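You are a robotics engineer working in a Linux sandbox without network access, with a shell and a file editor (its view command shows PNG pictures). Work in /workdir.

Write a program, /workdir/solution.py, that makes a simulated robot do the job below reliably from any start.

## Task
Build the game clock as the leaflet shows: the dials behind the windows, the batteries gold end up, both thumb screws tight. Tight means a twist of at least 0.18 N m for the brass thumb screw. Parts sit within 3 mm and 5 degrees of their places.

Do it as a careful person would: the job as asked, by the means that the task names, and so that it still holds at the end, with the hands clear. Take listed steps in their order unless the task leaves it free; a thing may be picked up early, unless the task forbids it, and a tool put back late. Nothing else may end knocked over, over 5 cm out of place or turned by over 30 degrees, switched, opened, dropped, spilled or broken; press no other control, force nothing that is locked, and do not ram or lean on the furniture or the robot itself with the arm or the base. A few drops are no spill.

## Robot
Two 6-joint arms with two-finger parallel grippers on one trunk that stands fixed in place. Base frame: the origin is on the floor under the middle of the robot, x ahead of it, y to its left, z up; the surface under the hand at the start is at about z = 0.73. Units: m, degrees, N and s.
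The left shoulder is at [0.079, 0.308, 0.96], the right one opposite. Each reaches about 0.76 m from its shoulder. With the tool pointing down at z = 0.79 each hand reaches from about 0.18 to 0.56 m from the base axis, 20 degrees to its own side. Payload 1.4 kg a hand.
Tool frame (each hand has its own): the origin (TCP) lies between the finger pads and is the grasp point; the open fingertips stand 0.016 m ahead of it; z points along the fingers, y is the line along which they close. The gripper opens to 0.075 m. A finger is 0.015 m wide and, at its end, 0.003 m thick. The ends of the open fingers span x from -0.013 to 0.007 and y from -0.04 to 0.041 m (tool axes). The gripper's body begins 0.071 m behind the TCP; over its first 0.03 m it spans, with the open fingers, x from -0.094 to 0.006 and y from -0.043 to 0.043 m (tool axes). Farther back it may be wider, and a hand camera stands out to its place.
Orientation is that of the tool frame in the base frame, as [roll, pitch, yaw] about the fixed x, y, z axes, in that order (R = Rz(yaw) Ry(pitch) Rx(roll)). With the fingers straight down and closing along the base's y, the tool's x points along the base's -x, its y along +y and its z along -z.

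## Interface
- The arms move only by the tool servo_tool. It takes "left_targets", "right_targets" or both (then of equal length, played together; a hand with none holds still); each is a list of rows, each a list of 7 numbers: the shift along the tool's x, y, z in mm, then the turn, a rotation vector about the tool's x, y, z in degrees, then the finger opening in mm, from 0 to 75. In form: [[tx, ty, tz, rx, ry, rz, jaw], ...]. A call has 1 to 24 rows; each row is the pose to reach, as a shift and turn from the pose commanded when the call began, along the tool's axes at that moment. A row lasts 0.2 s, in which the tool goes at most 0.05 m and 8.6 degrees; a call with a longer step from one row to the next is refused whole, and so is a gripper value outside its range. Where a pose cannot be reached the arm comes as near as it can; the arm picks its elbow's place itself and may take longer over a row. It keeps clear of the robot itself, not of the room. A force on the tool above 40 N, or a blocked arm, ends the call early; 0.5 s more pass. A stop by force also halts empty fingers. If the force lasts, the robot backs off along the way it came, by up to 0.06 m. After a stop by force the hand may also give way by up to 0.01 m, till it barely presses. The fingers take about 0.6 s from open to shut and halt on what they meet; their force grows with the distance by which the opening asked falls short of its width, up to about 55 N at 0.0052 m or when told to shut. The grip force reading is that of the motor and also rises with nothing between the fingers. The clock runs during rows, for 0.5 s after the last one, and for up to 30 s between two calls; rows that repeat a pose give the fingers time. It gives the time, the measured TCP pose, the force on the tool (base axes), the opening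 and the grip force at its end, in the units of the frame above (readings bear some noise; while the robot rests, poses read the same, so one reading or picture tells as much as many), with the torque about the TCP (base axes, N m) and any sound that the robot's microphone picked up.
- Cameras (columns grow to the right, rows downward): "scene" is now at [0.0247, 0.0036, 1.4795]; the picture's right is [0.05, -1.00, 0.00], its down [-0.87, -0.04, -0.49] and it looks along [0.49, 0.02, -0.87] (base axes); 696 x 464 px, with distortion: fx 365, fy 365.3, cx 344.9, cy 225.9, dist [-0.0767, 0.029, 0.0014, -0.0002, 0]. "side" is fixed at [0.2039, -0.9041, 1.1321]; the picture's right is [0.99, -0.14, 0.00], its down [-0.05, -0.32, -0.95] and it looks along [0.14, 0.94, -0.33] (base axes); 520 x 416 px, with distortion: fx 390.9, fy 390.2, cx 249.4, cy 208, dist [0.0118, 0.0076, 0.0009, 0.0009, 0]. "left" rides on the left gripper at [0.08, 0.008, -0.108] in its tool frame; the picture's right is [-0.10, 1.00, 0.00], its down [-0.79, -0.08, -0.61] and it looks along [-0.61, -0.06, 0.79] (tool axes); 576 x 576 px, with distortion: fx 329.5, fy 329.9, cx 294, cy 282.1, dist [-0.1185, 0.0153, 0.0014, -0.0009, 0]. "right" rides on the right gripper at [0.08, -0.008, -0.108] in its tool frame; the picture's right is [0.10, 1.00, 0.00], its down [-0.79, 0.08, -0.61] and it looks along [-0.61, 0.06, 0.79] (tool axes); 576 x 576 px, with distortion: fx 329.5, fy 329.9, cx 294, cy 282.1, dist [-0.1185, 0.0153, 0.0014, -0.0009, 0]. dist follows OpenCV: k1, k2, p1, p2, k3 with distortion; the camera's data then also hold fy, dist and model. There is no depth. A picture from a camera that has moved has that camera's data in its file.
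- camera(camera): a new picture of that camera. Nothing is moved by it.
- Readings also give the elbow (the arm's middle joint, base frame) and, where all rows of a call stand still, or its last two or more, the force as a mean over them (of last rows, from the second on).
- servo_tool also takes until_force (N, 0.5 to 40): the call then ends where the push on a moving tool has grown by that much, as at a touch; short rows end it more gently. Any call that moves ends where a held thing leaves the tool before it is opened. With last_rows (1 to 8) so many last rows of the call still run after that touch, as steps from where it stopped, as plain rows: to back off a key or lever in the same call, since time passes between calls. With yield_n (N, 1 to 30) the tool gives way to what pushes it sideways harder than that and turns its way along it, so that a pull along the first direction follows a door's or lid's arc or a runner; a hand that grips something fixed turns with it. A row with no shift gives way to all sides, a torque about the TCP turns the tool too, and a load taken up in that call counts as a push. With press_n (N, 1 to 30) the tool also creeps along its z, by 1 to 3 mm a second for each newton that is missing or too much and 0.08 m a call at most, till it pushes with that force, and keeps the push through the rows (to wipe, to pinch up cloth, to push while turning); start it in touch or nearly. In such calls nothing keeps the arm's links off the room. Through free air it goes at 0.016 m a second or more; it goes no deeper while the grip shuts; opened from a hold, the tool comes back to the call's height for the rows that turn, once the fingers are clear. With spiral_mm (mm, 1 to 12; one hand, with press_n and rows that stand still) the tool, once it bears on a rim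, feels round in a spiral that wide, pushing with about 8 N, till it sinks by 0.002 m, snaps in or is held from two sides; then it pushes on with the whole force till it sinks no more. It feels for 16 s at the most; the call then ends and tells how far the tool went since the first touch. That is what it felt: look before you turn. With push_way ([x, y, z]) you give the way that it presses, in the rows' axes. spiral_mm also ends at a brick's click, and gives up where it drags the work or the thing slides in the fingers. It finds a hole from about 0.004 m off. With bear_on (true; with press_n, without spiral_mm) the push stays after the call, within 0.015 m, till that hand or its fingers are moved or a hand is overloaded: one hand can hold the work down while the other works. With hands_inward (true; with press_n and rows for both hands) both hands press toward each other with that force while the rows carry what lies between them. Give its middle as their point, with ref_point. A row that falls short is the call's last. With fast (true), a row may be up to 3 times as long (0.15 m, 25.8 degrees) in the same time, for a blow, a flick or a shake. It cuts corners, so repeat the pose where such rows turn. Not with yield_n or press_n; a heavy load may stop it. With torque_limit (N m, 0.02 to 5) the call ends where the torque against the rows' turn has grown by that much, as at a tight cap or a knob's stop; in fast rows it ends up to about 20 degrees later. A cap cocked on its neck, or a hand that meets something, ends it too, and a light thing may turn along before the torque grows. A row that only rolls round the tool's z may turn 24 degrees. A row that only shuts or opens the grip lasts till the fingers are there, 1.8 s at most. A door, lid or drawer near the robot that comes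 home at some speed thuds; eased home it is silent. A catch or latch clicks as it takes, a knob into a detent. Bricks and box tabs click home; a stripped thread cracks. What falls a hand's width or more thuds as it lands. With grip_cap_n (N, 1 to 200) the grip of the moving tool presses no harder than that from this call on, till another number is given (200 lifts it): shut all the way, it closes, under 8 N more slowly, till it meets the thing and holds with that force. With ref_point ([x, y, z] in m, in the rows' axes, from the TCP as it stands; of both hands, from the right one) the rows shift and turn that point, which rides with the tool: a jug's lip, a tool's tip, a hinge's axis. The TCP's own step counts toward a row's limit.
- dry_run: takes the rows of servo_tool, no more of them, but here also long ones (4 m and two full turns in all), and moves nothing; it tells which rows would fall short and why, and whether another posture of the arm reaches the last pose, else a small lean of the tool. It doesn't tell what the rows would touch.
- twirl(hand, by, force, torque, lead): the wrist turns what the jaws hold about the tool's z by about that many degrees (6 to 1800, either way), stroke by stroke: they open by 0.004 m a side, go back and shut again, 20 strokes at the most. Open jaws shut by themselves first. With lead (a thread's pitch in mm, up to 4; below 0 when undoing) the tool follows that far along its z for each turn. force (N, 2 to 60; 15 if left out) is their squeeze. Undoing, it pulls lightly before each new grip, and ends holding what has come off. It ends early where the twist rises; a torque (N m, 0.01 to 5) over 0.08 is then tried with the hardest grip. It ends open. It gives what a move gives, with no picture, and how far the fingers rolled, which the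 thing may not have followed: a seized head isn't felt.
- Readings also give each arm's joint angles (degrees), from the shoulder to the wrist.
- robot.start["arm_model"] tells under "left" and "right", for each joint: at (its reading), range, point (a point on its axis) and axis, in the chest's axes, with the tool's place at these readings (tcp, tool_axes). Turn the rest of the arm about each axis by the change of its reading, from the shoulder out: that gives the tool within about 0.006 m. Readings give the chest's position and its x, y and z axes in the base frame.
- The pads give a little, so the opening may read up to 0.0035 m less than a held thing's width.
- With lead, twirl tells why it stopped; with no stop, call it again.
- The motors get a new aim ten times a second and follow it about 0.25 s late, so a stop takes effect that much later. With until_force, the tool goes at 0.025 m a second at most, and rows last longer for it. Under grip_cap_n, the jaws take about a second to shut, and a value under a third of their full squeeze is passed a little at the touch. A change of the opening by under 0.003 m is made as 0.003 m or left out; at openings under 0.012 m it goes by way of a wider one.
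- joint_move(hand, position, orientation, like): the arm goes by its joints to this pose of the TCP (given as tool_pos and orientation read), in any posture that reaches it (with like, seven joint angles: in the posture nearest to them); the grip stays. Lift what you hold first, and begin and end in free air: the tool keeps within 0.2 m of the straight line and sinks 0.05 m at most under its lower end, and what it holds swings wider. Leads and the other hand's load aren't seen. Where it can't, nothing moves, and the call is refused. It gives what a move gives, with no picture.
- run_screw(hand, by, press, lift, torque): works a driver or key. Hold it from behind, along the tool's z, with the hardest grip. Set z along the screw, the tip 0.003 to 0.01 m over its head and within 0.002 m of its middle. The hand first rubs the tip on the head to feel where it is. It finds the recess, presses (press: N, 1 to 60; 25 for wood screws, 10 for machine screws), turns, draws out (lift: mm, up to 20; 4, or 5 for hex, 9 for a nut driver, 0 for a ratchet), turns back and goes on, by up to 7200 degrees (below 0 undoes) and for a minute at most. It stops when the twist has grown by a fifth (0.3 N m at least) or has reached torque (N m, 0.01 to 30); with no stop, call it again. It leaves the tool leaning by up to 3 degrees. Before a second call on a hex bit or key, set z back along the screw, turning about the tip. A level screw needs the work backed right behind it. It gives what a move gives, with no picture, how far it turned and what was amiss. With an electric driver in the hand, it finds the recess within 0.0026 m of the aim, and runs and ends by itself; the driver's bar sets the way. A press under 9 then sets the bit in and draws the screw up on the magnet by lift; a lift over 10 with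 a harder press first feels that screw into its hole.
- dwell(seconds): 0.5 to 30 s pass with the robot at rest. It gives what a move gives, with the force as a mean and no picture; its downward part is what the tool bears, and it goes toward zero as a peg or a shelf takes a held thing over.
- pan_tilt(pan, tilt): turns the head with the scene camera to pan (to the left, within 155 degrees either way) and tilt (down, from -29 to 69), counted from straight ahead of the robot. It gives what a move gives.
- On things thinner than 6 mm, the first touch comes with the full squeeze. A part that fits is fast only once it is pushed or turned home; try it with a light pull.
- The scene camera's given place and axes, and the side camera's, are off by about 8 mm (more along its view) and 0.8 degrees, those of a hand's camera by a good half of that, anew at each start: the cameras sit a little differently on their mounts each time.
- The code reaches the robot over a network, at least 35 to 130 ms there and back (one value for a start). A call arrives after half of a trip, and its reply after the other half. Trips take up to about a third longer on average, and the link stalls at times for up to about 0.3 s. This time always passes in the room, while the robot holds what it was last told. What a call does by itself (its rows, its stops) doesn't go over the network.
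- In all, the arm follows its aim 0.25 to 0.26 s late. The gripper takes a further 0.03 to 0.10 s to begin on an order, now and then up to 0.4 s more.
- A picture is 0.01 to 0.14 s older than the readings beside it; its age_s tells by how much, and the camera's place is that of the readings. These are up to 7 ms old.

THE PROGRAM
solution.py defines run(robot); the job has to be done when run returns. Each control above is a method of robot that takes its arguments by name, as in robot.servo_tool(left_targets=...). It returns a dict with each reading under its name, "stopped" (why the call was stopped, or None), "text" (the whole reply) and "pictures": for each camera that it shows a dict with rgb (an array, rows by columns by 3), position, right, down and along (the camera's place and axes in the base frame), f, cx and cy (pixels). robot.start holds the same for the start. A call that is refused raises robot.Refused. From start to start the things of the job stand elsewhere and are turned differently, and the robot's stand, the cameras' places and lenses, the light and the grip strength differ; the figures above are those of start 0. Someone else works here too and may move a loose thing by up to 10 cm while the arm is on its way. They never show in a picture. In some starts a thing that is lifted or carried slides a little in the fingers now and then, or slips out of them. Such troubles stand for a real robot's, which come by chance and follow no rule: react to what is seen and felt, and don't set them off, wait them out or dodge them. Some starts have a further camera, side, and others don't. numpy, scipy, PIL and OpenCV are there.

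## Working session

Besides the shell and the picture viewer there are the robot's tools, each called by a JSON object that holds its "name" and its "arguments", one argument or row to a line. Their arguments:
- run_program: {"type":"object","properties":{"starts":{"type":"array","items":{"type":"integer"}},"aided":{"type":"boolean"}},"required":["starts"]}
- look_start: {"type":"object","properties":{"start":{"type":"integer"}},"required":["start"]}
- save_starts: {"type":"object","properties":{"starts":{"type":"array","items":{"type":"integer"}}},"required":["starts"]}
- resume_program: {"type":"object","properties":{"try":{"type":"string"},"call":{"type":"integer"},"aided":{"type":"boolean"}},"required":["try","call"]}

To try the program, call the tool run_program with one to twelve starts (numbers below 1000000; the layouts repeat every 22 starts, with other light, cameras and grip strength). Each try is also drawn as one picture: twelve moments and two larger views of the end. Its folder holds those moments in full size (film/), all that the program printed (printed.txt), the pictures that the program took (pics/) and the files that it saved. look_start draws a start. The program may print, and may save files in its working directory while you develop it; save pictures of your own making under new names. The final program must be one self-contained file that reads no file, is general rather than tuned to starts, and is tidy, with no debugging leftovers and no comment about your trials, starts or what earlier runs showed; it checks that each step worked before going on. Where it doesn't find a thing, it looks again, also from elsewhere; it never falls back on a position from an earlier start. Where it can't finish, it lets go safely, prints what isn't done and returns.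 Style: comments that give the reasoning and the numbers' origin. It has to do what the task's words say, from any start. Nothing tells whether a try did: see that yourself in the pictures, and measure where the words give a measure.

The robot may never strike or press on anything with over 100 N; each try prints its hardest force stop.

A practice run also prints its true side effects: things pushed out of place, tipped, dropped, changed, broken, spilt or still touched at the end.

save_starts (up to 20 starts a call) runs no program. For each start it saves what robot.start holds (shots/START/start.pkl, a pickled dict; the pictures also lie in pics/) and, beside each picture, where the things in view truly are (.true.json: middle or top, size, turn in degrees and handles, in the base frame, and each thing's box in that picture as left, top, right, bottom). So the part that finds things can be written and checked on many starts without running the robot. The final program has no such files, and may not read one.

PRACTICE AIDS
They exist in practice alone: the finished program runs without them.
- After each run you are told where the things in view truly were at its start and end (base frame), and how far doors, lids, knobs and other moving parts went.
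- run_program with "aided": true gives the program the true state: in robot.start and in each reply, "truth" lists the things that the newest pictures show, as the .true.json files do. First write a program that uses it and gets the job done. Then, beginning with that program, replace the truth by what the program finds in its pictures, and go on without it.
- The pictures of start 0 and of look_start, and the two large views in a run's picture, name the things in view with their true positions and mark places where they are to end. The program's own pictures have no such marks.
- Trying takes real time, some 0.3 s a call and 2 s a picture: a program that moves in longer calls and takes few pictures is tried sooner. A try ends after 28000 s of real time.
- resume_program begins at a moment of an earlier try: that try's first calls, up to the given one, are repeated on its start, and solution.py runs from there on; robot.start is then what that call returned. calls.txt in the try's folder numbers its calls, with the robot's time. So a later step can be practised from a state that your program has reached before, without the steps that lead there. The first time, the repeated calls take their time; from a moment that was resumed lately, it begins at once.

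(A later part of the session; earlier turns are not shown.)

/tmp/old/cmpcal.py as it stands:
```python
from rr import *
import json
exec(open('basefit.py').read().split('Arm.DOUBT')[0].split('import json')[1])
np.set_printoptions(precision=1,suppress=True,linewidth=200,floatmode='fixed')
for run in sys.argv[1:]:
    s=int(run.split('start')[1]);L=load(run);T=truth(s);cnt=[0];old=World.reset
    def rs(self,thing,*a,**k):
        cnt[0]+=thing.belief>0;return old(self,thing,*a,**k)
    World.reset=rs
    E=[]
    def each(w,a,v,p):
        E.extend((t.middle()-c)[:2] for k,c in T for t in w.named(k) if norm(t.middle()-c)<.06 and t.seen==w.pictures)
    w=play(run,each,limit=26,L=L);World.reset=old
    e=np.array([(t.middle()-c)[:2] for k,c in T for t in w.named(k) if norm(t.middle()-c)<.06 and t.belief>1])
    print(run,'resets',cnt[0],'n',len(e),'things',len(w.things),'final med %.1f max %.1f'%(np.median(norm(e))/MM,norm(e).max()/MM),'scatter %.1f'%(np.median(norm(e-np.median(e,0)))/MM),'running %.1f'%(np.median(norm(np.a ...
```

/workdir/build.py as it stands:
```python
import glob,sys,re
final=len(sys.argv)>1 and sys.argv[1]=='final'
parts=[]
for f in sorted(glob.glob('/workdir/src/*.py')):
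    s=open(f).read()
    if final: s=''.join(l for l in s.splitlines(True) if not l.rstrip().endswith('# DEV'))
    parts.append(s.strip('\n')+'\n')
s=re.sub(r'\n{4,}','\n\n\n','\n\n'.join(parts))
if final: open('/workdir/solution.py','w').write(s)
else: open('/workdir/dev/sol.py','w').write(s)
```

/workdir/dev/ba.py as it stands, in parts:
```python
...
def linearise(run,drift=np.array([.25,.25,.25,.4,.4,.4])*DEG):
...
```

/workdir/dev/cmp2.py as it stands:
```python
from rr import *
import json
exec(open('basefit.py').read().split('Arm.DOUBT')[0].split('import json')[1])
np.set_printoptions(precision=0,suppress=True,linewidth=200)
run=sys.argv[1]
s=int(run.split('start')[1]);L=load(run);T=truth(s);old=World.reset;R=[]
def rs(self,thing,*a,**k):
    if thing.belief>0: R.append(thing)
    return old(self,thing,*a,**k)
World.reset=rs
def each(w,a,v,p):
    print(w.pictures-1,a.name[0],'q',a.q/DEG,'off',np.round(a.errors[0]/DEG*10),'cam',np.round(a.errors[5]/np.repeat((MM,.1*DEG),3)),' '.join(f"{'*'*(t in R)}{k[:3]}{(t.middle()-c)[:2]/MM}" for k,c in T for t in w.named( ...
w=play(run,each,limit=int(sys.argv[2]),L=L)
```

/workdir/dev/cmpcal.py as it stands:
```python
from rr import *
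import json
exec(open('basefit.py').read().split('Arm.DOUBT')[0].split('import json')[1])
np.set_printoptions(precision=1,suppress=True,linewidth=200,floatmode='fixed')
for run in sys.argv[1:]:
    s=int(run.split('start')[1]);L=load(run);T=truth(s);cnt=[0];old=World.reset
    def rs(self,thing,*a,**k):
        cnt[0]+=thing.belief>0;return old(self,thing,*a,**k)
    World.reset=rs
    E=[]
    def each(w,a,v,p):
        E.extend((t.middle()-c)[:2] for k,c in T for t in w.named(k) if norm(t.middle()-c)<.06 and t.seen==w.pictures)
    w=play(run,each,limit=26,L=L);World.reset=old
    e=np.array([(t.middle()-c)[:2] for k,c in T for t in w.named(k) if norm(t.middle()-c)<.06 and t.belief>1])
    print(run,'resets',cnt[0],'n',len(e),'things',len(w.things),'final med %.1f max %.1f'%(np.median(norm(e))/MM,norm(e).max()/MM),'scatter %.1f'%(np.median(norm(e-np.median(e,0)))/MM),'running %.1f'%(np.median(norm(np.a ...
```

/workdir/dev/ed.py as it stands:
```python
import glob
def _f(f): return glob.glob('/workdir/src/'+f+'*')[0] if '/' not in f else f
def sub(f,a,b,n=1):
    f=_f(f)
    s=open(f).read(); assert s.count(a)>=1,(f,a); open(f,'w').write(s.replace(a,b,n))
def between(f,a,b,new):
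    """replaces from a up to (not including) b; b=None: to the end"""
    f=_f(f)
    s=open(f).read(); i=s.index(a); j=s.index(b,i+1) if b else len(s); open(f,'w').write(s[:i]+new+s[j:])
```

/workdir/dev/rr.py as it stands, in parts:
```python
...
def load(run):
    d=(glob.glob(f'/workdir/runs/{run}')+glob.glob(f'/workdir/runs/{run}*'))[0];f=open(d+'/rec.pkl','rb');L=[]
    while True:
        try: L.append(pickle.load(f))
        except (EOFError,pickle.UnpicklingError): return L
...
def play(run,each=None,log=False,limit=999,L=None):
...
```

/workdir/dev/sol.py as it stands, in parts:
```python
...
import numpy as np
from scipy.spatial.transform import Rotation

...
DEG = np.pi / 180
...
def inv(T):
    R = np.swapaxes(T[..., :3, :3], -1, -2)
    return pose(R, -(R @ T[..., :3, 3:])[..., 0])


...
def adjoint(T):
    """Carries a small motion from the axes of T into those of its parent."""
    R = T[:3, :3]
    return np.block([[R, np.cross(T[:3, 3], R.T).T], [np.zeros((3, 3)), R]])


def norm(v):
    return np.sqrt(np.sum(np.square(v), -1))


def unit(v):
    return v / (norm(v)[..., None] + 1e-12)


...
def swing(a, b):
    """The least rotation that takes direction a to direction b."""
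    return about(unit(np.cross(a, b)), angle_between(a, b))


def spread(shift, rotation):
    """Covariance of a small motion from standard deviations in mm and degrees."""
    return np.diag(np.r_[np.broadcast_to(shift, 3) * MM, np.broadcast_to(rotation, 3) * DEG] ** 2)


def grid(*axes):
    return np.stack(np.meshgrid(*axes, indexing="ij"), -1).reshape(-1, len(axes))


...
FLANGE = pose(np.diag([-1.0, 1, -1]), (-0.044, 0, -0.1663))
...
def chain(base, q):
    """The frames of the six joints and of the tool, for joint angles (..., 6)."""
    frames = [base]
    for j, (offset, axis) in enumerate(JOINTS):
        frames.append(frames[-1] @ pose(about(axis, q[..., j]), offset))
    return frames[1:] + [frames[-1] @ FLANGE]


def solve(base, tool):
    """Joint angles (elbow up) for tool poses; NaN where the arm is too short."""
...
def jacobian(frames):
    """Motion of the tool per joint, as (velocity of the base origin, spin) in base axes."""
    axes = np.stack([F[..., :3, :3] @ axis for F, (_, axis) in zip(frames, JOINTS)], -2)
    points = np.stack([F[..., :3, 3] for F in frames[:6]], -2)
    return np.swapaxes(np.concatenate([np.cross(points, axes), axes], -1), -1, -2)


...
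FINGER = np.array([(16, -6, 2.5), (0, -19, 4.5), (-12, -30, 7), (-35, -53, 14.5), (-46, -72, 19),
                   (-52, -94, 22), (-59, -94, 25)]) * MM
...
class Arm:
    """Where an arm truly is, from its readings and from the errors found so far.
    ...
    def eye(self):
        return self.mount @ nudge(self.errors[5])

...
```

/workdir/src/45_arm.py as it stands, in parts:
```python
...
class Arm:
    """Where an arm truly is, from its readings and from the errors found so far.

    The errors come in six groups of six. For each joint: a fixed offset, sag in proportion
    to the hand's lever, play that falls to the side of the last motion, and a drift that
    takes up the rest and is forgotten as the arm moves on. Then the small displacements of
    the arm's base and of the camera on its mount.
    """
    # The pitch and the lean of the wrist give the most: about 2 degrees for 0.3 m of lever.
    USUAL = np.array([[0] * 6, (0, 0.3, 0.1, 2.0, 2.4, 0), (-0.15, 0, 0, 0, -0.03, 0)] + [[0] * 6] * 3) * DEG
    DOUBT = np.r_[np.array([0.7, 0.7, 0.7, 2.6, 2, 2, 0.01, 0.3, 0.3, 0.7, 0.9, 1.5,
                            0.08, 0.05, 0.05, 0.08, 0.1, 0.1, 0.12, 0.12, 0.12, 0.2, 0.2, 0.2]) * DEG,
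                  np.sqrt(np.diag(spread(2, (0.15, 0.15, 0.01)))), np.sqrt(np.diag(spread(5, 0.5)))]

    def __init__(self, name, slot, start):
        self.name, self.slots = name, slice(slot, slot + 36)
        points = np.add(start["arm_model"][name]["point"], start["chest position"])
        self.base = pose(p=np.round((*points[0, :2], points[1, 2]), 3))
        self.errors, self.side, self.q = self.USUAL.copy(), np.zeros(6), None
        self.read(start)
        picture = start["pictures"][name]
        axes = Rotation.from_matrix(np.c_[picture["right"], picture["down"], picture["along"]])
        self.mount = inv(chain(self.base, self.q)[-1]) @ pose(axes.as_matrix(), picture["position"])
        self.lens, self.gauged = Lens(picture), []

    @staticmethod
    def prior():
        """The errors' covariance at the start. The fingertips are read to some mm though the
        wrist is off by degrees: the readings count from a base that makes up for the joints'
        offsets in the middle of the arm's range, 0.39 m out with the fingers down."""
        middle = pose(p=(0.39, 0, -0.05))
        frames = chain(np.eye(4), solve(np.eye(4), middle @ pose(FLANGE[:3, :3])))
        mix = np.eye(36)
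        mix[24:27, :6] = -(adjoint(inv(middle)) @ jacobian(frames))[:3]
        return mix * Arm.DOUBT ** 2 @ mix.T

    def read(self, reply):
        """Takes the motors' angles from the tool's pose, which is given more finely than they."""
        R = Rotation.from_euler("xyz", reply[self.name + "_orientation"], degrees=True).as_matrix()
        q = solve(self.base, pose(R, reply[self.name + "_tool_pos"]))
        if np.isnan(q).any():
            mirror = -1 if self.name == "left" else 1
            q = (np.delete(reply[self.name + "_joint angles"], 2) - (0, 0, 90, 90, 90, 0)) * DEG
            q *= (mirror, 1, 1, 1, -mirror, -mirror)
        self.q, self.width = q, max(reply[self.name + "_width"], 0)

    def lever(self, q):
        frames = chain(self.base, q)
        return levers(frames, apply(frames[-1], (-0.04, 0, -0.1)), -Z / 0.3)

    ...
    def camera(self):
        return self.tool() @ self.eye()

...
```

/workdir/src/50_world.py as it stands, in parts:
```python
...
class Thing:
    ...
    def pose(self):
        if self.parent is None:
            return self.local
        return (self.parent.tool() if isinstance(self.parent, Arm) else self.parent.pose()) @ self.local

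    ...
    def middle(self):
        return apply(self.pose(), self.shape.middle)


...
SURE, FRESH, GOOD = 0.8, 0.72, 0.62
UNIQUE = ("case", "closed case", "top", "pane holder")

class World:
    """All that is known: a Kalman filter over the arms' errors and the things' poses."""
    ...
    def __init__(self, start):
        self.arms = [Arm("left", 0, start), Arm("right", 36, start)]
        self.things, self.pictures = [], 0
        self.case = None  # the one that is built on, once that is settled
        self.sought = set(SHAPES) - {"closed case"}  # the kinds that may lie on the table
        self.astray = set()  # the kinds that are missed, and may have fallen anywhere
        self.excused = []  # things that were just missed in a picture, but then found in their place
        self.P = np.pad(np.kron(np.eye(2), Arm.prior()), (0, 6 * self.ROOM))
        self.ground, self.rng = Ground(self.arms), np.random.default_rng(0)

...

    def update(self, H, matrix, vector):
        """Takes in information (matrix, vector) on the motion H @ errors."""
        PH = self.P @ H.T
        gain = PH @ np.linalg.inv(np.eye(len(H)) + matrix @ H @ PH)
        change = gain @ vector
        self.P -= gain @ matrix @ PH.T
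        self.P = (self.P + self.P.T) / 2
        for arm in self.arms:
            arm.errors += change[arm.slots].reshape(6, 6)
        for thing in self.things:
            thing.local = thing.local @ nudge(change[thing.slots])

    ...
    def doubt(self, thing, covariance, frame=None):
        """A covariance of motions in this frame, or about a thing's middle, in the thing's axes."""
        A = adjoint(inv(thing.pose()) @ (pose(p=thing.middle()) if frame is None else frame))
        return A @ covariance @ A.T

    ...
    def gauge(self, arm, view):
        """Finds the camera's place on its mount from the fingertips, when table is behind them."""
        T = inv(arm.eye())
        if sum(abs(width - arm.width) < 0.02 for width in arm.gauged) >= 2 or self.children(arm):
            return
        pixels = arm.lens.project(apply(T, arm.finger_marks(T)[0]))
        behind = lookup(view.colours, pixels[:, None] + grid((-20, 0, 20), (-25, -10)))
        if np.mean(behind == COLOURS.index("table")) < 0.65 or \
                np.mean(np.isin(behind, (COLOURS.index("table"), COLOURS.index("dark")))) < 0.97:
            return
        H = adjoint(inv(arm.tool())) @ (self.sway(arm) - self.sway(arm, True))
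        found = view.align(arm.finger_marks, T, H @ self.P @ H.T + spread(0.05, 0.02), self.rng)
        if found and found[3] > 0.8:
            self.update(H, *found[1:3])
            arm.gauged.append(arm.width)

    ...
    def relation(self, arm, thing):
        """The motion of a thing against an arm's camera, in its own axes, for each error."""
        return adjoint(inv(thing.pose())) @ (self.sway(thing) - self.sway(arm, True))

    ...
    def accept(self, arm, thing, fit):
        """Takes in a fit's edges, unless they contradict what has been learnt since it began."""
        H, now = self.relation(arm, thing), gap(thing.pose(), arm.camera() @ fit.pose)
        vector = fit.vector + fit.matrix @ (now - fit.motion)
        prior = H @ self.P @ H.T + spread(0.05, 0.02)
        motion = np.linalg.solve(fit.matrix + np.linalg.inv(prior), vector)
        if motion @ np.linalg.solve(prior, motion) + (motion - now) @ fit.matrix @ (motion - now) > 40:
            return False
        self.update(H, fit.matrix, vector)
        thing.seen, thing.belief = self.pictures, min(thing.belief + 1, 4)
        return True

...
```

```bash
cd /workdir/dev; python - <<'E'
from ed import *
between('45','''    # The pitch and the lean of the wrist give the most''','''    def __init__(self, name, slot, start):''','''    # The pitch and the lean of the wrist give the most: 2 to 3 degrees for 0.3 m of lever.
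    USUAL = np.array([[0] * 6, (0, 0.35, -0.05, 1.9, 2.7, 0), (-0.15, -0.04, 0, -0.01, -0.03, -0.04)]
                     + [[0] * 6] * 3) * DEG
    DOUBT = np.r_[np.array([0.6, 0.5, 0.6, 2.8, 2, 2.2, 0.01, 0.15, 0.15, 0.6, 0.7, 1,
                            0.03, 0.03, 0.03, 0.04, 0.04, 0.04, 0.12, 0.12, 0.12, 0.2, 0.2, 0.2]) * DEG,
                  np.sqrt(np.diag(spread(1.5, 0.2))), np.sqrt(np.diag(spread((4, 4, 6.5), 0.4)))]

''')
between('45','''    @staticmethod
    def prior():''','''    def read(self, reply):''','''    def prior(self):
        """The errors' mean and covariance at the start.

        The fingertips are read to some mm though the wrist is off by degrees. So the readings
        must count from a base that is set to make up for offsets and sag as well as it can,
        over the middle of the arm's range; its displacement follows from them.
        """
        tips = pose(FLANGE[:3, :3], self.base[:3, 3] + grid((0.3, 0.44), (-0.1, 0.1), (-0.17, -0.07)))
        q = solve(self.base, tips)
        J, at_tips = jacobian(chain(self.base, q)), np.array([adjoint(inv(tip))[:3] for tip in tips])
        misses = at_tips @ np.concatenate([J, J * self.lever(q)[:, None]], 2)
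        mix = np.eye(36)
        mix[24:30, :12] = -np.linalg.lstsq(np.vstack(at_tips) @ adjoint(self.base), np.vstack(misses), rcond=None)[0]
        return (mix @ self.USUAL.ravel()).reshape(6, 6), mix * self.DOUBT ** 2 @ mix.T

''')
sub('45',"self.errors, self.side, self.q = self.USUAL.copy(), np.zeros(6), None","self.errors, self.side, self.q = self.prior()[0], np.zeros(6), None")
sub('50','''        self.P = np.pad(np.kron(np.eye(2), Arm.prior()), (0, 6 * self.ROOM))
''','''        self.P = block_diag(*[arm.prior()[1] for arm in self.arms], np.zeros((6 * self.ROOM,) * 2))
''')
sub('00','from scipy.spatial','from scipy.linalg import block_diag\nfrom scipy.spatial')
sub('50','''            self.update(H, *found[1:3])
''','''            # Blur makes the thin tips look thicker, so their distance is not taken from this.
            along = np.r_[0.03 * unit(FINGER[0, 0] * Z - arm.eye()[:3, 3]), 0, 0, 0]
            keep = np.linalg.inv(np.eye(6) + found[1] @ np.outer(along, along))
            self.update(H, keep @ found[1], keep @ found[2])
''')
E
cd ..; python build.py; cd dev; grep -n "errors\[" ../src/*.py; (python cmpcal.py 036_start115 036_start110 036_start114 036_start117 036_start119 036_start112 > /tmp/b1.txt 2>&1 & python cmpcal.py 036_start123 036_start124 036_start128 036_start121 036_start122 036_start116 > /tmp/b2.txt 2>&1; wait); cat /tmp/b1.txt /tmp/b2.txt
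```

```text
../src/45_arm.py:70:        offset, sag, play, drift = self.errors[:4]
../src/45_arm.py:77:        return chain(self.base @ nudge(self.errors[4]), q + self.bend(q, side))
../src/45_arm.py:84:        q = solve(self.base @ nudge(self.errors[4]), tool)
../src/45_arm.py:86:        return q - self.bend(known - self.errors[0], side)
../src/45_arm.py:89:        return self.mount @ nudge(self.errors[5])
../src/50_world.py:90:        arm.errors[3] *= keep
../src/75_planning.py:43:            q = solve(hand.arm.base, ends) - hand.arm.errors[0]
036_start115 resets 3 n 12 things 16 final med 1.3 max 2.2 scatter 1.0 running 1.3
036_start110 resets 5 n 10 things 15 final med 1.5 max 2.2 scatter 0.6 running 2.0
036_start114 resets 1 n 12 things 16 final med 1.2 max 2.1 scatter 0.7 running 1.7
036_start117 resets 1 n 10 things 14 final med 4.6 max 5.2 scatter 0.8 running 4.5
036_start119 resets 2 n 11 things 17 final med 1.4 max 2.0 scatter 0.4 running 1.1
036_start112 resets 3 n 11 things 17 final med 2.7 max 3.9 scatter 0.8 running 2.7
036_start123 resets 4 n 11 things 16 final med 4.3 max 4.9 scatter 0.5 running 4.1
036_start124 resets 2 n 11 things 17 final med 1.1 max 2.0 scatter 0.8 running 1.5
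036_start128 resets 21 n 12 things 17 final med 6.5 max 8.2 scatter 1.4 running 8.7
036_start121 resets 2 n 11 things 17 final med 3.4 max 3.9 scatter 0.8 running 3.1
036_start122 resets 3 n 12 things 17 final med 1.7 max 2.8 scatter 0.7 running 2.1
036_start116 resets 8 n 11 things 15 final med 3.6 max 4.9 scatter 0.9 running 3.8
```

```bash
cd /workdir/dev; python cmp2.py 036_start128 18 | cut -c1-260 & python cmp2.py 036_start116 26 > /tmp/b1.txt; wait; grep '\*' /tmp/b1.txt | cut -c1-250
```

```text
0 l q [-33.  19.  -9. -10.   1.  33.] off [-0.  1.  0.  4. 16.  3.] cam [ 0.  0. -1. -0.  1.  0.] bat[-11  13] bla[-15   9] mov[ 9 16] bat[7 9] hol[-9 11] roc[ 3 13] pan[-11  15]
1 r q [ 29.  12.   0. -11.   0. -29.] off [  1.   5.   4. -34.  -5.  41.] cam [ 1. -0. -8.  0.  6.  3.] bat[-8 11] mov[ 4 10] bat[3 7] top[ 6 13] hol[-7 10] roc[ 1 10] pan[-8 11] hol[8 7]
2 l q [-39.  26. -11. -30.  21.  36.] off [  0.   2.  -1.   3.  17. -10.] cam [ 1.  1. -0.  1.  3.  2.] cas[ 3 15] mov[ 1 19] bat[-4 13] bla[-7 10] mov[ 7 12] hol[-4 11] roc[ 3 12] pan[-4 13]
3 l q [  3.  24. -10. -17.   3.  17.] off [  0.  -1.  -2.   3.  19. -12.] cam [ 1.  0.  0. -0.  3.  2.] mov[ 1 18] bat[-3 13] bla[-6 10] hol[-3 12] pan[-3 13]
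4 l q [-29.  39.  -8. -48. -44.  86.] off [ -0.  -2.   1.   3.  19. -14.] cam [-4.  1. -2. -4.  1.  4.] cas[ 2 11] mov[ 3 10] bat[3 8] top[ 5 11] hol[6 8]
5 l q [ -22.   44.  -31.  -37.  -17. -107.] off [  0.  -4.   3.   0.  22. -14.] cam [-8.  1. -1. -3. -1.  3.] cas[ 3 11] mov[ 3 13] top[ 7 10] roc[3 9] pan[-1 10]
6 r q [ 21.   3.  35. -38. -41.  83.] off [  2.   9.   8. -43.  -2.  36.] cam [  3.  -1. -10.   2.   6.   5.] *mov[-6 -4] whi[-7 -7] *top[-8 -6]
7 r q [-23.  24. -10. -29. -28.  15.] off [  2.   7.   6. -45.  -3.  34.] cam [  3.  -1. -10.   2.   5.   5.] *whi[3 8] hol[4 8]
8 r q [ 25.  60. -46. -12. -41.  83.] off [  2.   8.   2. -46.  -1.  33.] cam [  3.  -1. -10.   2.   4.   4.] mov[-6 -2] *whi[-8 -0] top[-7 -3] *hol[-7 -2]
9 r q [ 71.  45. -51. -19. -13.  60.] off [  2.   4.   4. -48.  -5.  33.] cam [  3.  -0. -11.   2.   4.   5.] *bat[-3 -4] *bla[-4 -6] *hol[-3 -4]
10 l q [ -2. -11.  24. -35.  40. -93.] off [  0.  -4.   2.   1.  22. -15.] cam [-7.  1. -1. -3. -1.  4.] 
11 l q [  -4.   22.    8.  -66.    1. -100.] off [  1.  -4.   6.  -1.  23. -17.] cam [-9.  1. -0. -3.  0.  1.] mov[ 1 10] *bat[-2  8] hol[-1  1] pan[-2  8]
12 l q [-17.  42. -14. -36.  42. -95.] off [  1.  -4.   6.  -1.  23. -17.] cam [-9.  1. -0. -3.  0.  1.] *bla[-0  6]
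13 l q [ -36.   33.  -17.  -51.   25. -102.] off [  0.  -4.   5.  -1.  22. -16.] cam [-9.  1.  0. -2.  0.  2.] cas[2 9] mov[ 2 11] pan[-2  8]
14 r q [ -42.   32.   -8.  -33.   19. -103.] off [  2.   6.   4. -51.  -3.  36.] cam [  1.  -1. -10.   3.   4.   5.] *hol[  8 -12]
15 r q [   3.  -16.   41.  -35.    4. -108.] off [  2.   7.   5. -49.  -2.  35.] cam [  1.  -1. -11.   3.   2.   4.] *mov[6 3] *bat[5 3] *top[6 4] *hol[6 2]
16 r q [-37.  33. -14. -35. -15. -69.] off [  3.   7.   2. -46.  -3.  36.] cam [ -1.  -2. -11.   3.  -0.   5.] whi[-0  5]
17 r q [ 36.  53. -46. -21. -13.  63.] off [  3.   6.   1. -45.  -3.  35.] cam [ -3.  -2. -11.   3.  -0.   7.] cas[1 7] mov[1 8] roc[0 6]
1 r q [ 28.  10.   2. -13.   0. -28.] off [ -0.  -0.   1.  15.  21. -39.] cam [-2.  1.  2.  0. -1.  1.] cas[-2 -4] *bat[-6 -5] whi[-8 -0] hol[-5 -1] roc[-2 -3]
17 r q [  27.   54.  -35.  -45.   34. -104.] off [  3.  -3.   4.  10.  17. -30.] cam [-1.  5.  4.  4. -1.  5.] *cas[-1 -4] mov[-0 -4] bla[-1 -4] roc[-0 -4] pan[ 0 -3]
22 r q [ 36.   5.  14. -28. -12.  63.] off [  2.  -4.   4.  11.  17. -30.] cam [-1.  5.  5.  4. -1.  5.] *cas[-1 -4] mov[-1 -3] bat[-1 -5] top[-0 -4] hol[-1 -3] roc[-0 -4]
25 r q [ 26.  26. -21. -13.  -6.   7.] off [  2.  -2.   3.  12.  17. -31.] cam [-1.  4.  5.  3. -1.  5.] *cas[-1 -4] mov[-1 -3] bat[-2 -5] top[-1 -4] hol[-1 -3] roc[-0 -4] pan[ 0 -3]
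```

```bash
cd /workdir/dev; python - <<'E'
from ba import *
for run in('036_start128','035_start18'):
  b=linearise(run);U=np.repeat((MM,DEG),3)
  print('R',b.x[36:72].reshape(6,6)[[0,1,2]]/DEG,b.x[60:66]/U,b.x[66:72]/U)
  for li,o in enumerate(b.looks):
    if o['arm']: print(o['i'],np.round(o['q']/DEG),o['side'],o['drift']/DEG,o['age'],[j for l,G,j in b.info if l==li])
E
python vw.py 036_start128 1 6 7 8 9 14 q
```

```text
R [[ 0.29 -0.39  0.04 -3.86 -0.56  2.7 ]
 [ 0.    0.02  0.   -0.18 -0.03 -0.01]
 [-0.01  0.    0.    0.01 -0.   -0.  ]] [-16.21   1.62   4.38  -0.1   -0.2    0.03] [-4.32 -3.16 -6.34  0.36 -0.07 -0.04]
1 [ 29.  12.   0. -11.   0. -29.] [0. 0. 0. 0. 0. 0.] [ 0.04 -0.12 -0.16  0.23 -0.07 -0.2 ] 0.12 [9, 7, 4, 2, 11]
6 [ 21.   3.  35. -38. -41.  83.] [ 1.  1.  1. -1. -1.  1.] [-0.06  0.08  0.08 -0.12 -0.03  0.32] 0.11 [4, 6]
7 [-23.  24. -10. -29. -28.  15.] [-1.  1. -1.  1.  1. -1.] [ 0.05 -0.01 -0.04 -0.09  0.08 -0.01] 0.091 [6]
8 [ 25.  60. -46. -12. -41.  83.] [ 1.  1. -1.  1. -1.  1.] [-0.01 -0.05 -0.01  0.25 -0.1  -0.17] 0.097 [8, 6]
9 [ 71.  45. -51. -19. -13.  60.] [ 1. -1. -1. -1.  1. -1.] [-0.07  0.21  0.05 -0.29 -0.04  0.2 ] 0.101 [9, 2, 3]
14 [ -42.   32.   -8.  -33.   19. -103.] [ 1.  1. -1. -1.  1. -1.] [0. 0. 0. 0. 0. 0.] 0.12 []
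15 [   3.  -16.   41.  -35.    4. -108.] [ 1. -1.  1. -1. -1. -1.] [-0.04 -0.22  0.05  0.    0.01 -0.01] 0.123 [8, 4, 12]
16 [-37.  33. -14. -35. -15. -69.] [-1.  1. -1. -1. -1.  1.] [ 0.13  0.02 -0.   -0.06  0.17 -0.03] 0.092 [6]
17 [ 36.  53. -46. -21. -13.  63.] [ 1.  1. -1.  1.  1.  1.] [ 0.01 -0.02  0.03 -0.01 -0.04 -0.01] 0.093 [7, 10, 1]
R [[ 0.35 -0.38  0.4  -4.5  -0.53  2.36]
 [ 0.   -0.05  0.02 -0.11 -0.29 -0.  ]
 [-0.    0.   -0.    0.    0.    0.  ]] [-17.5    1.03   3.76  -0.06  -0.16   0.04] [ 1.81  0.96 -7.65 -0.17  0.08  0.05]
1 [-39.   4.  -1.  -4.  -1.  39.] [0. 0. 0. 0. 0. 0.] [ 0.07  0.07 -0.02 -0.09  0.29 -0.05] 0.05 [11, 4, 5, 0, 10, 6]
6 [ -5.  24.   3. -33. -22.  38.] [ 1.  1. -1. -1. -1.  1.] [ 0.1   0.06  0.03 -0.18 -0.09 -0.09] 0.044 [-1, 10, 6]
7 [ 25.  59. -45. -13. -41.  83.] [ 1.  1. -1.  1. -1.  1.] [-0.07  0.01  0.04  0.04 -0.2   0.08] 0.051 [8, 10, 4, 6]
8 [ 34.  44. -27. -34. -26.  83.] [ 1. -1.  1. -1.  1.  1.] [-0.03  0.06 -0.05 -0.07 -0.27  0.13] 0.038 [11, 4, 1, 0, 8]
9 [-22.  28.  -7. -46.  -5. 105.] [-1. -1.  1. -1.  1.  1.] [0. 0. 0. 0. 0. 0.] 0.025 [-1]
18 [-19.  43.   0. -39.   0. -76.] [ 1.  1. -1. -1. -1. -1.] [ 0.08 -0.1   0.09  0.13  0.05 -0.06] 0.021 [10]
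19 [-11.  47.  -7. -36.   1. -83.] [-1. -1. -1.  1.  1.  1.] [ 0.02 -0.15 -0.02  0.26  0.06 -0.06] 0.021 [10]
20 [-14.  36. -23. -18.   2. -36.] [-1. -1. -1.  1.  1.  1.] [ 0.03 -0.    0.04 -0.06 -0.14  0.06] 0.053 [8, 10, 6]
21 [-22.  62. -37. -20.  40.  15.] [-1.  1. -1. -1.  1.  1.] [-0.05 -0.   -0.05  0.04  0.23  0.01] 0.028 [8, 12, 4, 1, 7]
22 [  5.  13.   8. -31.  -5.  39.] [ 1. -1.  1. -1. -1.  1.] [-0.09 -0.03  0.02 -0.16  0.04  0.06] 0.029 [8, 10, 11, 4, 5]
170 looks
look 1
look 6
look 7
look 8
look 9
look 14
```

View /workdir/v/a.png

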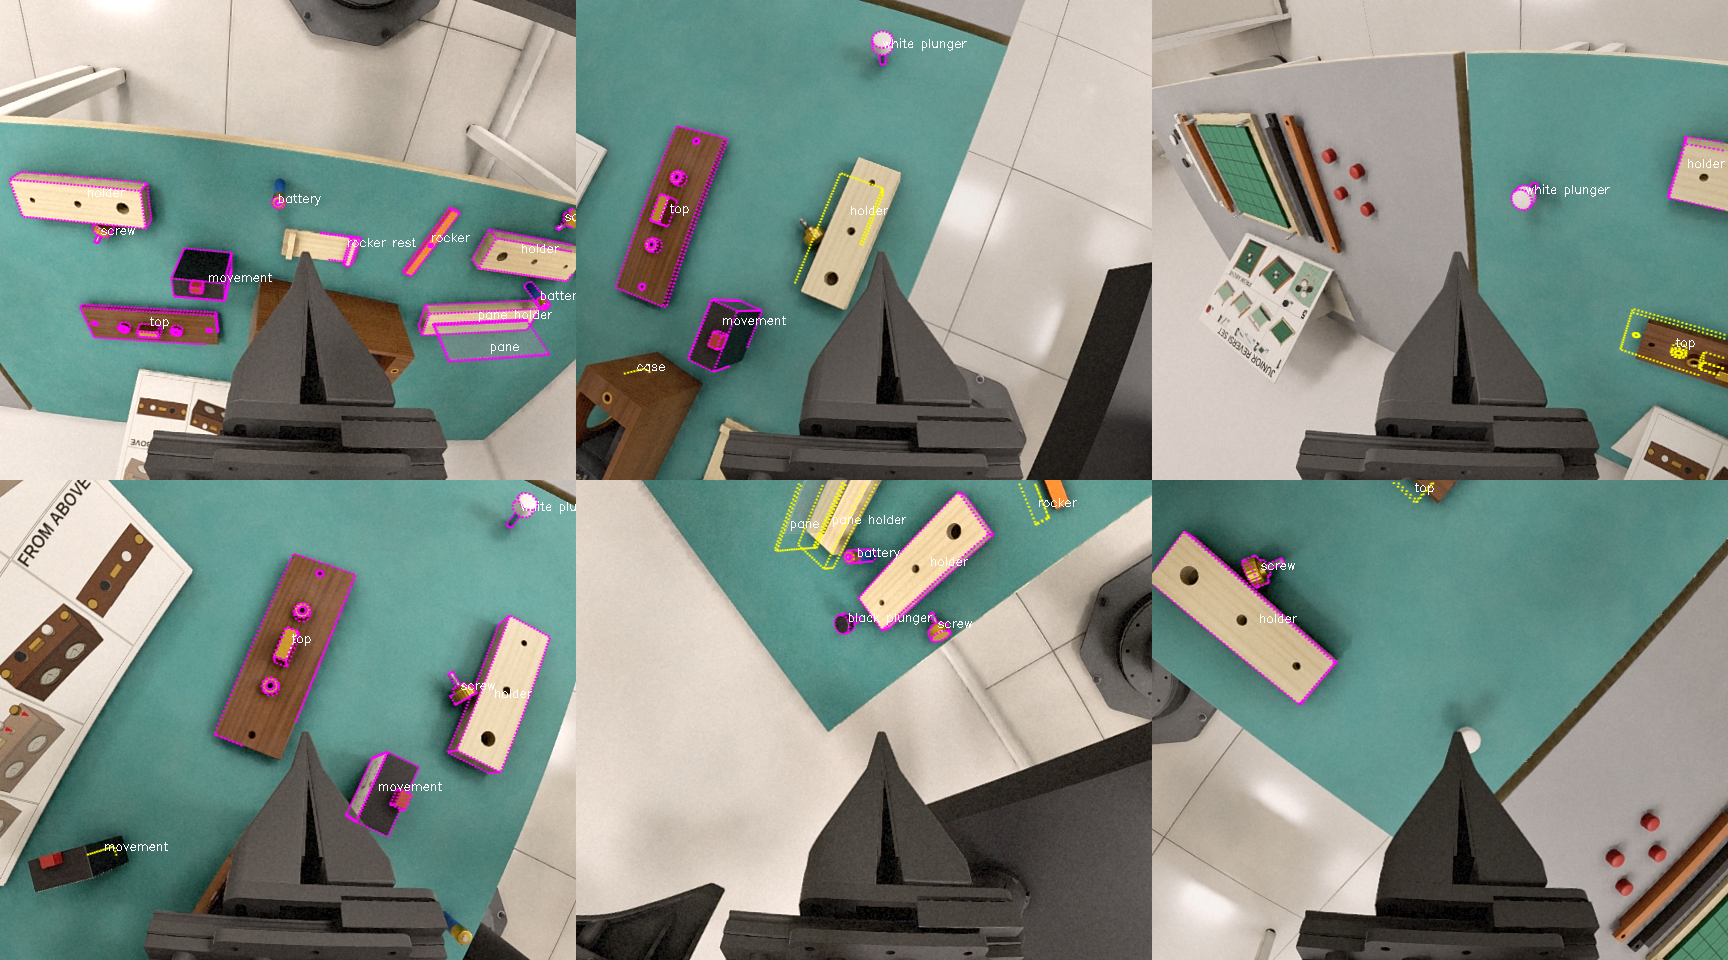

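```bash
cd /workdir/dev; python - <<'E'
from rr import *
L=load('036_start128');n=[0]
acc=World.accept
np.set_printoptions(precision=1,suppress=True,linewidth=200)
def accept(self,arm,thing,fit):
    e=arm.errors.copy();H=self.relation(arm,thing);prior=H@self.P@H.T+spread(.05,.02);now=gap(thing.pose(),arm.camera()@fit.pose)
    ok=acc(self,arm,thing,fit)
    print(self.pictures-1,thing.kind,ok,'sc %.2f sh %.2f n %d'%(fit.score,fit.share,fit.marks),'chi %.0f'%(now@np.linalg.solve(prior,now)),'now',now/np.repeat((MM,DEG),3),'off',arm.errors[0]/DEG,'sd',np.sqrt(np.diag(self.P)[arm.slots][3:6])/DEG,'eye',arm.errors[5][:3]/MM,np.sqrt(np.diag(self.P)[arm.slots][30:33])/MM)
    return ok
World.accept=accept
play('036_start128',limit=3,L=L)
E
```

```text
0 holder True sc 1.00 sh 1.00 n 135 chi 1 now [-0.3 -0.  -4.9 -0.5 -1.4 -1.5] off [-0.   0.   0.   0.4  1.4  0. ] sd [0.9 0.9 2.1] eye [-0.1  0.4 -1.6] [4.  3.7 4.1]
0 pane holder True sc 0.93 sh 0.85 n 230 chi 0 now [-5.3 -0.4 -0.9  0.4 -0.  -1.8] off [-0.   0.1  0.   0.2  1.6  0.3] sd [0.8 0.8 2. ] eye [ 0.   0.2 -1.2] [3.9 3.6 3.9]
0 rocker rest True sc 1.00 sh 1.00 n 112 chi 1 now [-0.7 -2.2  2.8  0.3 -0.4  0.5] off [-0.   0.1  0.1  0.7  1.7  0.2] sd [0.7 0.7 1.9] eye [-0.1  0.1 -0.5] [3.9 3.6 3.6]
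0 movement True sc 0.96 sh 1.00 n 119 chi 4 now [-2.2 -0.  -3.   0.1 -0.4 -5. ] off [-0.   0.1  0.   0.4  1.5  0.3] sd [0.7 0.7 1.7] eye [ 0.1  0.1 -1.3] [3.9 3.5 3.5]
0 rocker True sc 0.87 sh 0.87 n 114 chi 2 now [ 8.3 -0.2  5.4  3.1 -8.9  1.8] off [-0.   0.1  0.   0.4  1.6  0.3] sd [0.7 0.7 1.7] eye [ 0.   0.2 -1.1] [3.8 3.5 3.5]
0 battery True sc 0.96 sh 1.00 n 61 chi 0 now [ 0.  -0.   0.1 -0.1  0.2  0. ] off [-0.   0.1  0.   0.3  1.6  0.3] sd [0.7 0.6 1.7] eye [ 0.1  0.1 -1. ] [3.8 3.5 3.5]
0 battery True sc 0.86 sh 1.00 n 58 chi 0 now [ 1.   0.9 -0.1  0.  -0.  -0.3] off [-0.   0.1  0.   0.3  1.6  0.3] sd [0.7 0.6 1.6] eye [ 0.1  0.2 -1.1] [3.8 3.4 3.4]
0 screw True sc 0.95 sh 1.00 n 42 chi 1 now [ 0.4 -0.9  0.4 -1.9 -2.7 -1.2] off [-0.   0.1  0.   0.3  1.6  0.3] sd [0.7 0.6 1.6] eye [ 0.2  0.2 -1.2] [3.8 3.4 3.4]
0 black plunger True sc 1.00 sh 1.00 n 25 chi 0 now [ 1.  -0.6 -0.3 -0.  -0.   1.7] off [-0.   0.1  0.   0.4  1.6  0.3] sd [0.7 0.6 1.6] eye [ 0.3  0.3 -1.3] [3.7 3.4 3.4]
1 pane holder True sc 0.96 sh 1.00 n 222 chi 6 now [-39.6 -12.  -26.8   3.5   0.6  -5.4] off [-0.  -0.  -0.2 -3.3 -0.5  3.8] sd [0.9 0.7 1.1] eye [ 0.9  0.1 -4.9] [3.4 3.6 5.3]
1 holder True sc 0.97 sh 0.94 n 80 chi 3 now [-0.8  1.6 -0.2 -0.2  0.1  0.1] off [-0.   0.2  0.  -3.5 -0.7  3.8] sd [0.7 0.7 1. ] eye [ 2.2 -0.7 -7.7] [3.1 3.2 3.8]
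1 rocker True sc 0.94 sh 1.00 n 82 chi 14 now [-6.7 -0.9 -6.5  0.4  9.  -0.2] off [-0.1  0.2  0.  -3.2 -0.6  3.8] sd [0.7 0.7 1. ] eye [ 2.3 -0.3 -9.5] [3.  3.  3.3]
1 movement True sc 0.92 sh 1.00 n 155 chi 10 now [-4.  -1.6 -0.8  0.3 -0.1 -1.4] off [-0.1  0.3  0.1 -3.3 -0.9  4.2] sd [0.7 0.6 1. ] eye [ 2.8  1.2 -7.7] [3.  2.9 2.8]
1 battery True sc 0.97 sh 1.00 n 69 chi 6 now [-0.5  1.8  0.1 -0.3 -0.3 -0.3] off [-0.1  0.3  0.1 -3.2 -0.6  4.5] sd [0.7 0.6 1. ] eye [ 2.3  2.4 -7.2] [2.8 2.8 2.7]
1 battery True sc 0.95 sh 1.00 n 51 chi 2 now [-0.1  0.1  0.5  0.1  0.   0.3] off [ 0.   0.4  0.2 -3.3 -0.7  4.5] sd [0.7 0.6 1. ] eye [ 2.7  2.2 -7.7] [2.8 2.8 2.6]
1 pane True sc 0.86 sh 0.87 n 100 chi 2 now [-0.5 -0.3  0.3  0.5  0.1  0. ] off [ 0.1  0.5  0.3 -3.3 -0.7  4.5] sd [0.7 0.6 1. ] eye [ 3.3  2.2 -8. ] [2.8 2.8 2.6]
1 rocker rest True sc 1.00 sh 0.47 n 56 chi 1 now [ 0.2  0.1  0.   0.  -0.  -0.1] off [ 0.   0.5  0.3 -3.2 -0.7  4.4] sd [0.7 0.6 1. ] eye [ 3.3  1.9 -8.5] [2.7 2.8 2.5]
1 screw True sc 1.01 sh 0.56 n 17 chi 1 now [-0.   0.3  0.7 -0.1  0.2  0.1] off [ 0.1  0.5  0.3 -3.3 -0.7  4.5] sd [0.6 0.6 0.9] eye [ 2.6  1.4 -8.5] [2.7 2.7 2.5]
1 top True sc 0.97 sh 0.99 n 262 chi 2 now [ 0.3  2.7  1.7 -0.2  0.2  0.2] off [ 0.1  0.5  0.4 -3.2 -0.5  4.4] sd [0.6 0.6 0.9] eye [ 1.8  1.  -8.5] [2.7 2.7 2.5]
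1 holder True sc 1.00 sh 1.00 n 112 chi 4 now [-1.   1.8  1.7  0.1  0.2  1.8] off [ 0.1  0.5  0.4 -3.4 -0.4  4.2] sd [0.6 0.6 0.9] eye [ 1.1 -0.3 -8. ] [2.7 2.6 2.4]
1 screw True sc 0.86 sh 0.73 n 15 chi 0 now [-0.7 -0.  -0.3 -0.6  0.7  0.3] off [ 0.1  0.5  0.4 -3.4 -0.5  4.1] sd [0.6 0.6 0.9] eye [ 1.1 -0.3 -8. ] [2.7 2.6 2.4]
2 pane holder True sc 1.00 sh 1.00 n 317 chi 1 now [-2.4 -0.9 -1.3 -0.   0.4  0.1] off [-0.   0.1  0.1  0.   1.4 -1.4] sd [0.6 0.6 0.6] eye [ 2.3  0.9 -1.3] [2.5 2.2 2.1]
2 rocker rest True sc 0.91 sh 1.00 n 142 chi 4 now [-0.3 -1.4  1.4 -0.  -0.2 -0.1] off [-0.   0.1 -0.   0.2  1.5 -1.3] sd [0.6 0.6 0.6] eye [ 1.5  0.1 -1. ] [2.4 1.8 2. ]
2 battery True sc 0.98 sh 1.00 n 69 chi 1 now [ 0.1 -0.  -0.4  0.  -0.1  1.8] off [-0.   0.1 -0.1  0.3  1.5 -1.4] sd [0.6 0.6 0.6] eye [ 2.   0.1 -0.6] [2.3 1.8 1.9]
2 black plunger True sc 0.95 sh 1.00 n 28 chi 1 now [ 0.3  0.2 -0.4 -0.  -0.  -2.2] off [-0.   0.1 -0.1  0.3  1.6 -1.4] sd [0.6 0.6 0.6] eye [ 1.9  0.4 -0.5] [2.3 1.8 1.9]
2 pane True sc 0.86 sh 0.86 n 103 chi 11 now [ 0.4 -0.8 -0.6 -0.9  0.1 -0.1] off [-0.1  0.1 -0.1  0.3  1.7 -1.5] sd [0.6 0.6 0.6] eye [ 2.4  0.3 -0.5] [2.3 1.8 1.9]
2 holder True sc 1.00 sh 0.56 n 73 chi 6 now [-0.3  0.3  0.3 -0.1 -0.  -0. ] off [ 0.1  0.2 -0.   0.1  1.5 -1.1] sd [0.6 0.6 0.6] eye [ 2.3  0.6 -2.1] [2.3 1.8 1.8]
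2 rocker True sc 0.97 sh 0.74 n 90 chi 7 now [ 0.3 -0.5  0.  -2.2 -0.  -0. ] off [ 0.   0.2 -0.1  0.2  1.7 -1.1] sd [0.6 0.6 0.6] eye [ 2.5  1.  -1.2] [2.3 1.7 1.8]
2 movement True sc 0.94 sh 0.19 n 50 chi 5 now [-0.3  0.7  0.7 -0.   0.1  0.1] off [ 0.   0.2 -0.2  0.4  1.7 -1. ] sd [0.6 0.6 0.6] eye [0.8 1.6 0. ] [2.1 1.7 1.7]
2 case True sc 0.88 sh 0.97 n 187 chi 1 now [ 1.7  5.3 -0.3  0.1 -0.   4.4] off [ 0.   0.2 -0.2  0.3  1.7 -1. ] sd [0.6 0.6 0.6] eye [ 1.   1.5 -0.1] [2.1 1.7 1.6]
2 movement True sc 0.76 sh 0.44 n 75 chi 0 now [-2.3  2.1 -0.3 -0.  -0.  -0.6] off [ 0.   0.2 -0.1  0.3  1.7 -1. ] sd [0.6 0.6 0.6] eye [ 1.1  1.4 -0.3] [2.1 1.7 1.6]
```

```bash
cd /workdir; grep -n "def align" -A62 src/40_vision.py
```

```text
209:    def align(self, marker, T, prior, rng):
210-        """Fits a pose near T (with this covariance) to the edges that marker(pose) names.
211-
212-        Returns the motion from T, the edges' information on it (matrix, vector), the share of
213-        the clear marks that were found and their number; None if too little of the thing shows.
214-        """
215-        marks = marker(T)
216-        if len(marks[0]) < 10:
217-            return None
218-        motion = self.search(T, marks, prior, rng)
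219-        if motion.any():
220-            marks = marker(T @ nudge(motion))
221-        points, across, step, plain = marks
222-        # An edge has to show if its colours differ well, unless it lies in deep shade.
223-        lit = lookup(self.light, self.lens.project(apply(T @ nudge(motion), points))) > 17
224-        clear = ~plain & (norm(step) > 25) & lit
225-        if clear.sum() < 8:
226-            return None
227-        stiffness = np.linalg.inv(prior)
228-        for reach, soft in ((4, 1.5), (3, 1.0), (2, 0.7), (2, 0.5), (2, 0.5)):
229-            pixels, normals, J = self.slopes(T @ nudge(motion), points, across)
230-            offsets, strength = self.crossings(pixels, normals, step, plain, reach)
231-            pick = np.arange(len(J)), (strength * np.exp(-(offsets / reach) ** 2)).argmax(1)
232-            offsets, strength = offsets[pick], strength[pick]
233-            # A mark is good to 0.7 px. Beyond 60 marks, more of them share the same errors.
234-            weight = strength * np.where(plain, 0.4, 1) / (1 + (offsets / soft) ** 2)
235-            weight /= 0.7 ** 2 * max(1, weight.sum() / 60)
236-            matrix = J.T @ (J * weight[:, None])
237-            vector = J.T @ (weight * offsets) + matrix @ motion
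238-            motion = np.linalg.solve(matrix + stiffness, vector)
239-        self.fit = pixels, normals, offsets, strength, marks  # DEV
240-        # A long thing that has slid along itself misses only its ends, so the direction in
241-        # which the fewest edges are found counts as much as all the others.
242-        found = (strength > 0.3) & (np.abs(offsets) < 1.2) & clear
243-        A, B = (normals[m].T @ normals[m] + 1.5 * np.eye(2) for m in (clear, found))
244-        weakest = np.linalg.eigvals(np.linalg.solve(A, B)).real.min()
245-        return motion, matrix, vector, (found.sum() / clear.sum() + weakest) / 2, clear.sum()
246-
247-    def match(self, shape, T, labels):
248-        """The area (px) of a shape at poses T whose colours agree with the labels, less that
249-        of the colours that don't. Only faces turned away are taken as hidden."""
250-        seen = apply(T, shape.skin)
251-        facing = np.maximum(-np.sum(seen * (shape.normal @ np.swapaxes(T[..., :3, :3], -1, -2)), -1), 0)
252-        area = shape.area * facing * self.lens.f.prod() / norm(seen) ** 3
253-        return np.sum(area * AGREE[shape.tint, lookup(labels, self.lens.project(seen))], -1)
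254-
255-    def outline(self, shape, T, margin):
256-        """A mask of all that a shape covers, grown by a margin (px)."""
257-        mask = np.zeros(self.labels.shape, np.uint8)
258-        seen = apply(T, shape.body)
259-        if seen[:, 2].max() > 0.02:
260-            hull = cv2.convexHull(self.lens.project(seen[seen[:, 2] > 0.02]).round().astype(np.int32))
261-            cv2.fillConvexPoly(mask, hull, 1)
262-            cv2.polylines(mask, [hull], True, 1, 2 * margin + 1)
263-        return mask > 0
264-
265-    def check(self, shape, T, others):
266-        """Compares the picture's colours with a shape at pose T.
267-
268-        Returns how well they agree on its visible part (up to 1), how much of its main colour
269-        lies unexplained just outside it (as a share of that part), and that part's share.
270-        """
271-        pixels = self.lens.project(apply(T, shape.body))
```

```bash
cd /workdir/dev; python - <<'E'
from ed import *
sub('50','''    def update(self, H, matrix, vector):
        """Takes in information (matrix, vector) on the motion H @ errors."""
        PH = self.P @ H.T
        gain = PH @ np.linalg.inv(np.eye(len(H)) + matrix @ H @ PH)
''','''    def update(self, H, matrix, vector, noise=0):
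        """Takes in information (matrix, vector) on the motion H @ errors, plus some noise."""
        PH = self.P @ H.T
        gain = PH @ np.linalg.inv(np.eye(len(H)) + matrix @ (H @ PH + noise))
''')
sub('50','''            keep = np.linalg.inv(np.eye(6) + found[1] @ np.outer(along, along))
            self.update(H, keep @ found[1], keep @ found[2])
''','''            self.update(H, *found[1:3], np.outer(along, along))
''')
sub('50','''        self.update(H, fit.matrix, vector)
''','''        # All edges of a thing may be off alike, by 0.3 px; that tells on a small, far one.
        way = thing.middle() - arm.camera()[:3, 3]
        bias = BIAS * norm(way) / arm.lens.f[0] * np.r_[1, 1, norm(way) / thing.shape.radius, [1 / thing.shape.radius] * 3]
        noise = self.doubt(thing, np.diag(bias ** 2), pose(swing(Z, way), thing.middle()))
        self.update(H, fit.matrix, vector, noise * (thing.parent is None))
''')
sub('50','UNIQUE = (','BIAS = float(__import__("os").environ.get("BIAS", 0.3))\nUNIQUE = (')
E
cd ..; python build.py; cd dev; cat > cc.sh <<'E'
R=$(ls ../runs | grep -E "^036|^035"); A=$(echo "$R" | awk 'NR%2'); B=$(echo "$R" | awk 'NR%2==0')
(python cmpcal.py $A > /tmp/b1.txt 2>&1 & python cmpcal.py $B > /tmp/b2.txt 2>&1; wait); cat /tmp/b1.txt /tmp/b2.txt | sort | awk '{r+=$3;m+=$10;s+=$14;u+=$16;n+=$5; if($3>6||$10>4||$14>1.3) print} END{print "resets",r,"n",n,"med",m/NR,"scatter",s/NR,"running",u/NR}'
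E
sed -i 's/limit=26/limit=18/' cmpcal.py; for b in 0 0.3 0.6; do echo BIAS $b; BIAS=$b sh cc.sh; done
```

```text
BIAS 0
035_start16 resets 4 n 12 things 16 final med 5.0 max 6.2 scatter 1.3 running 5.9
035_start21 resets 1 n 11 things 17 final med 3.1 max 5.0 scatter 2.3 running 3.6
035_start3 resets 2 n 9 things 16 final med 4.6 max 5.7 scatter 0.7 running 5.6
035_start8 resets 5 n 12 things 17 final med 2.8 max 5.3 scatter 1.4 running 3.0
036_start117 resets 1 n 11 things 16 final med 4.6 max 5.2 scatter 0.7 running 4.6
036_start123 resets 4 n 11 things 15 final med 4.1 max 4.8 scatter 0.5 running 4.1
036_start128 resets 6 n 12 things 16 final med 6.4 max 8.2 scatter 1.7 running 8.0
resets 73 n 278 med 2.64583 scatter 0.808333 running 3.01667
BIAS 0.3
035_start3 resets 11 n 9 things 16 final med 2.1 max 15.1 scatter 1.8 running 6.7
resets 62 n 278 med 1.17917 scatter 0.6625 running 1.76667
BIAS 0.6
035_start3 resets 11 n 9 things 16 final med 1.5 max 7.9 scatter 0.7 running 7.1
resets 52 n 280 med 1.03333 scatter 0.6125 running 1.67917
```

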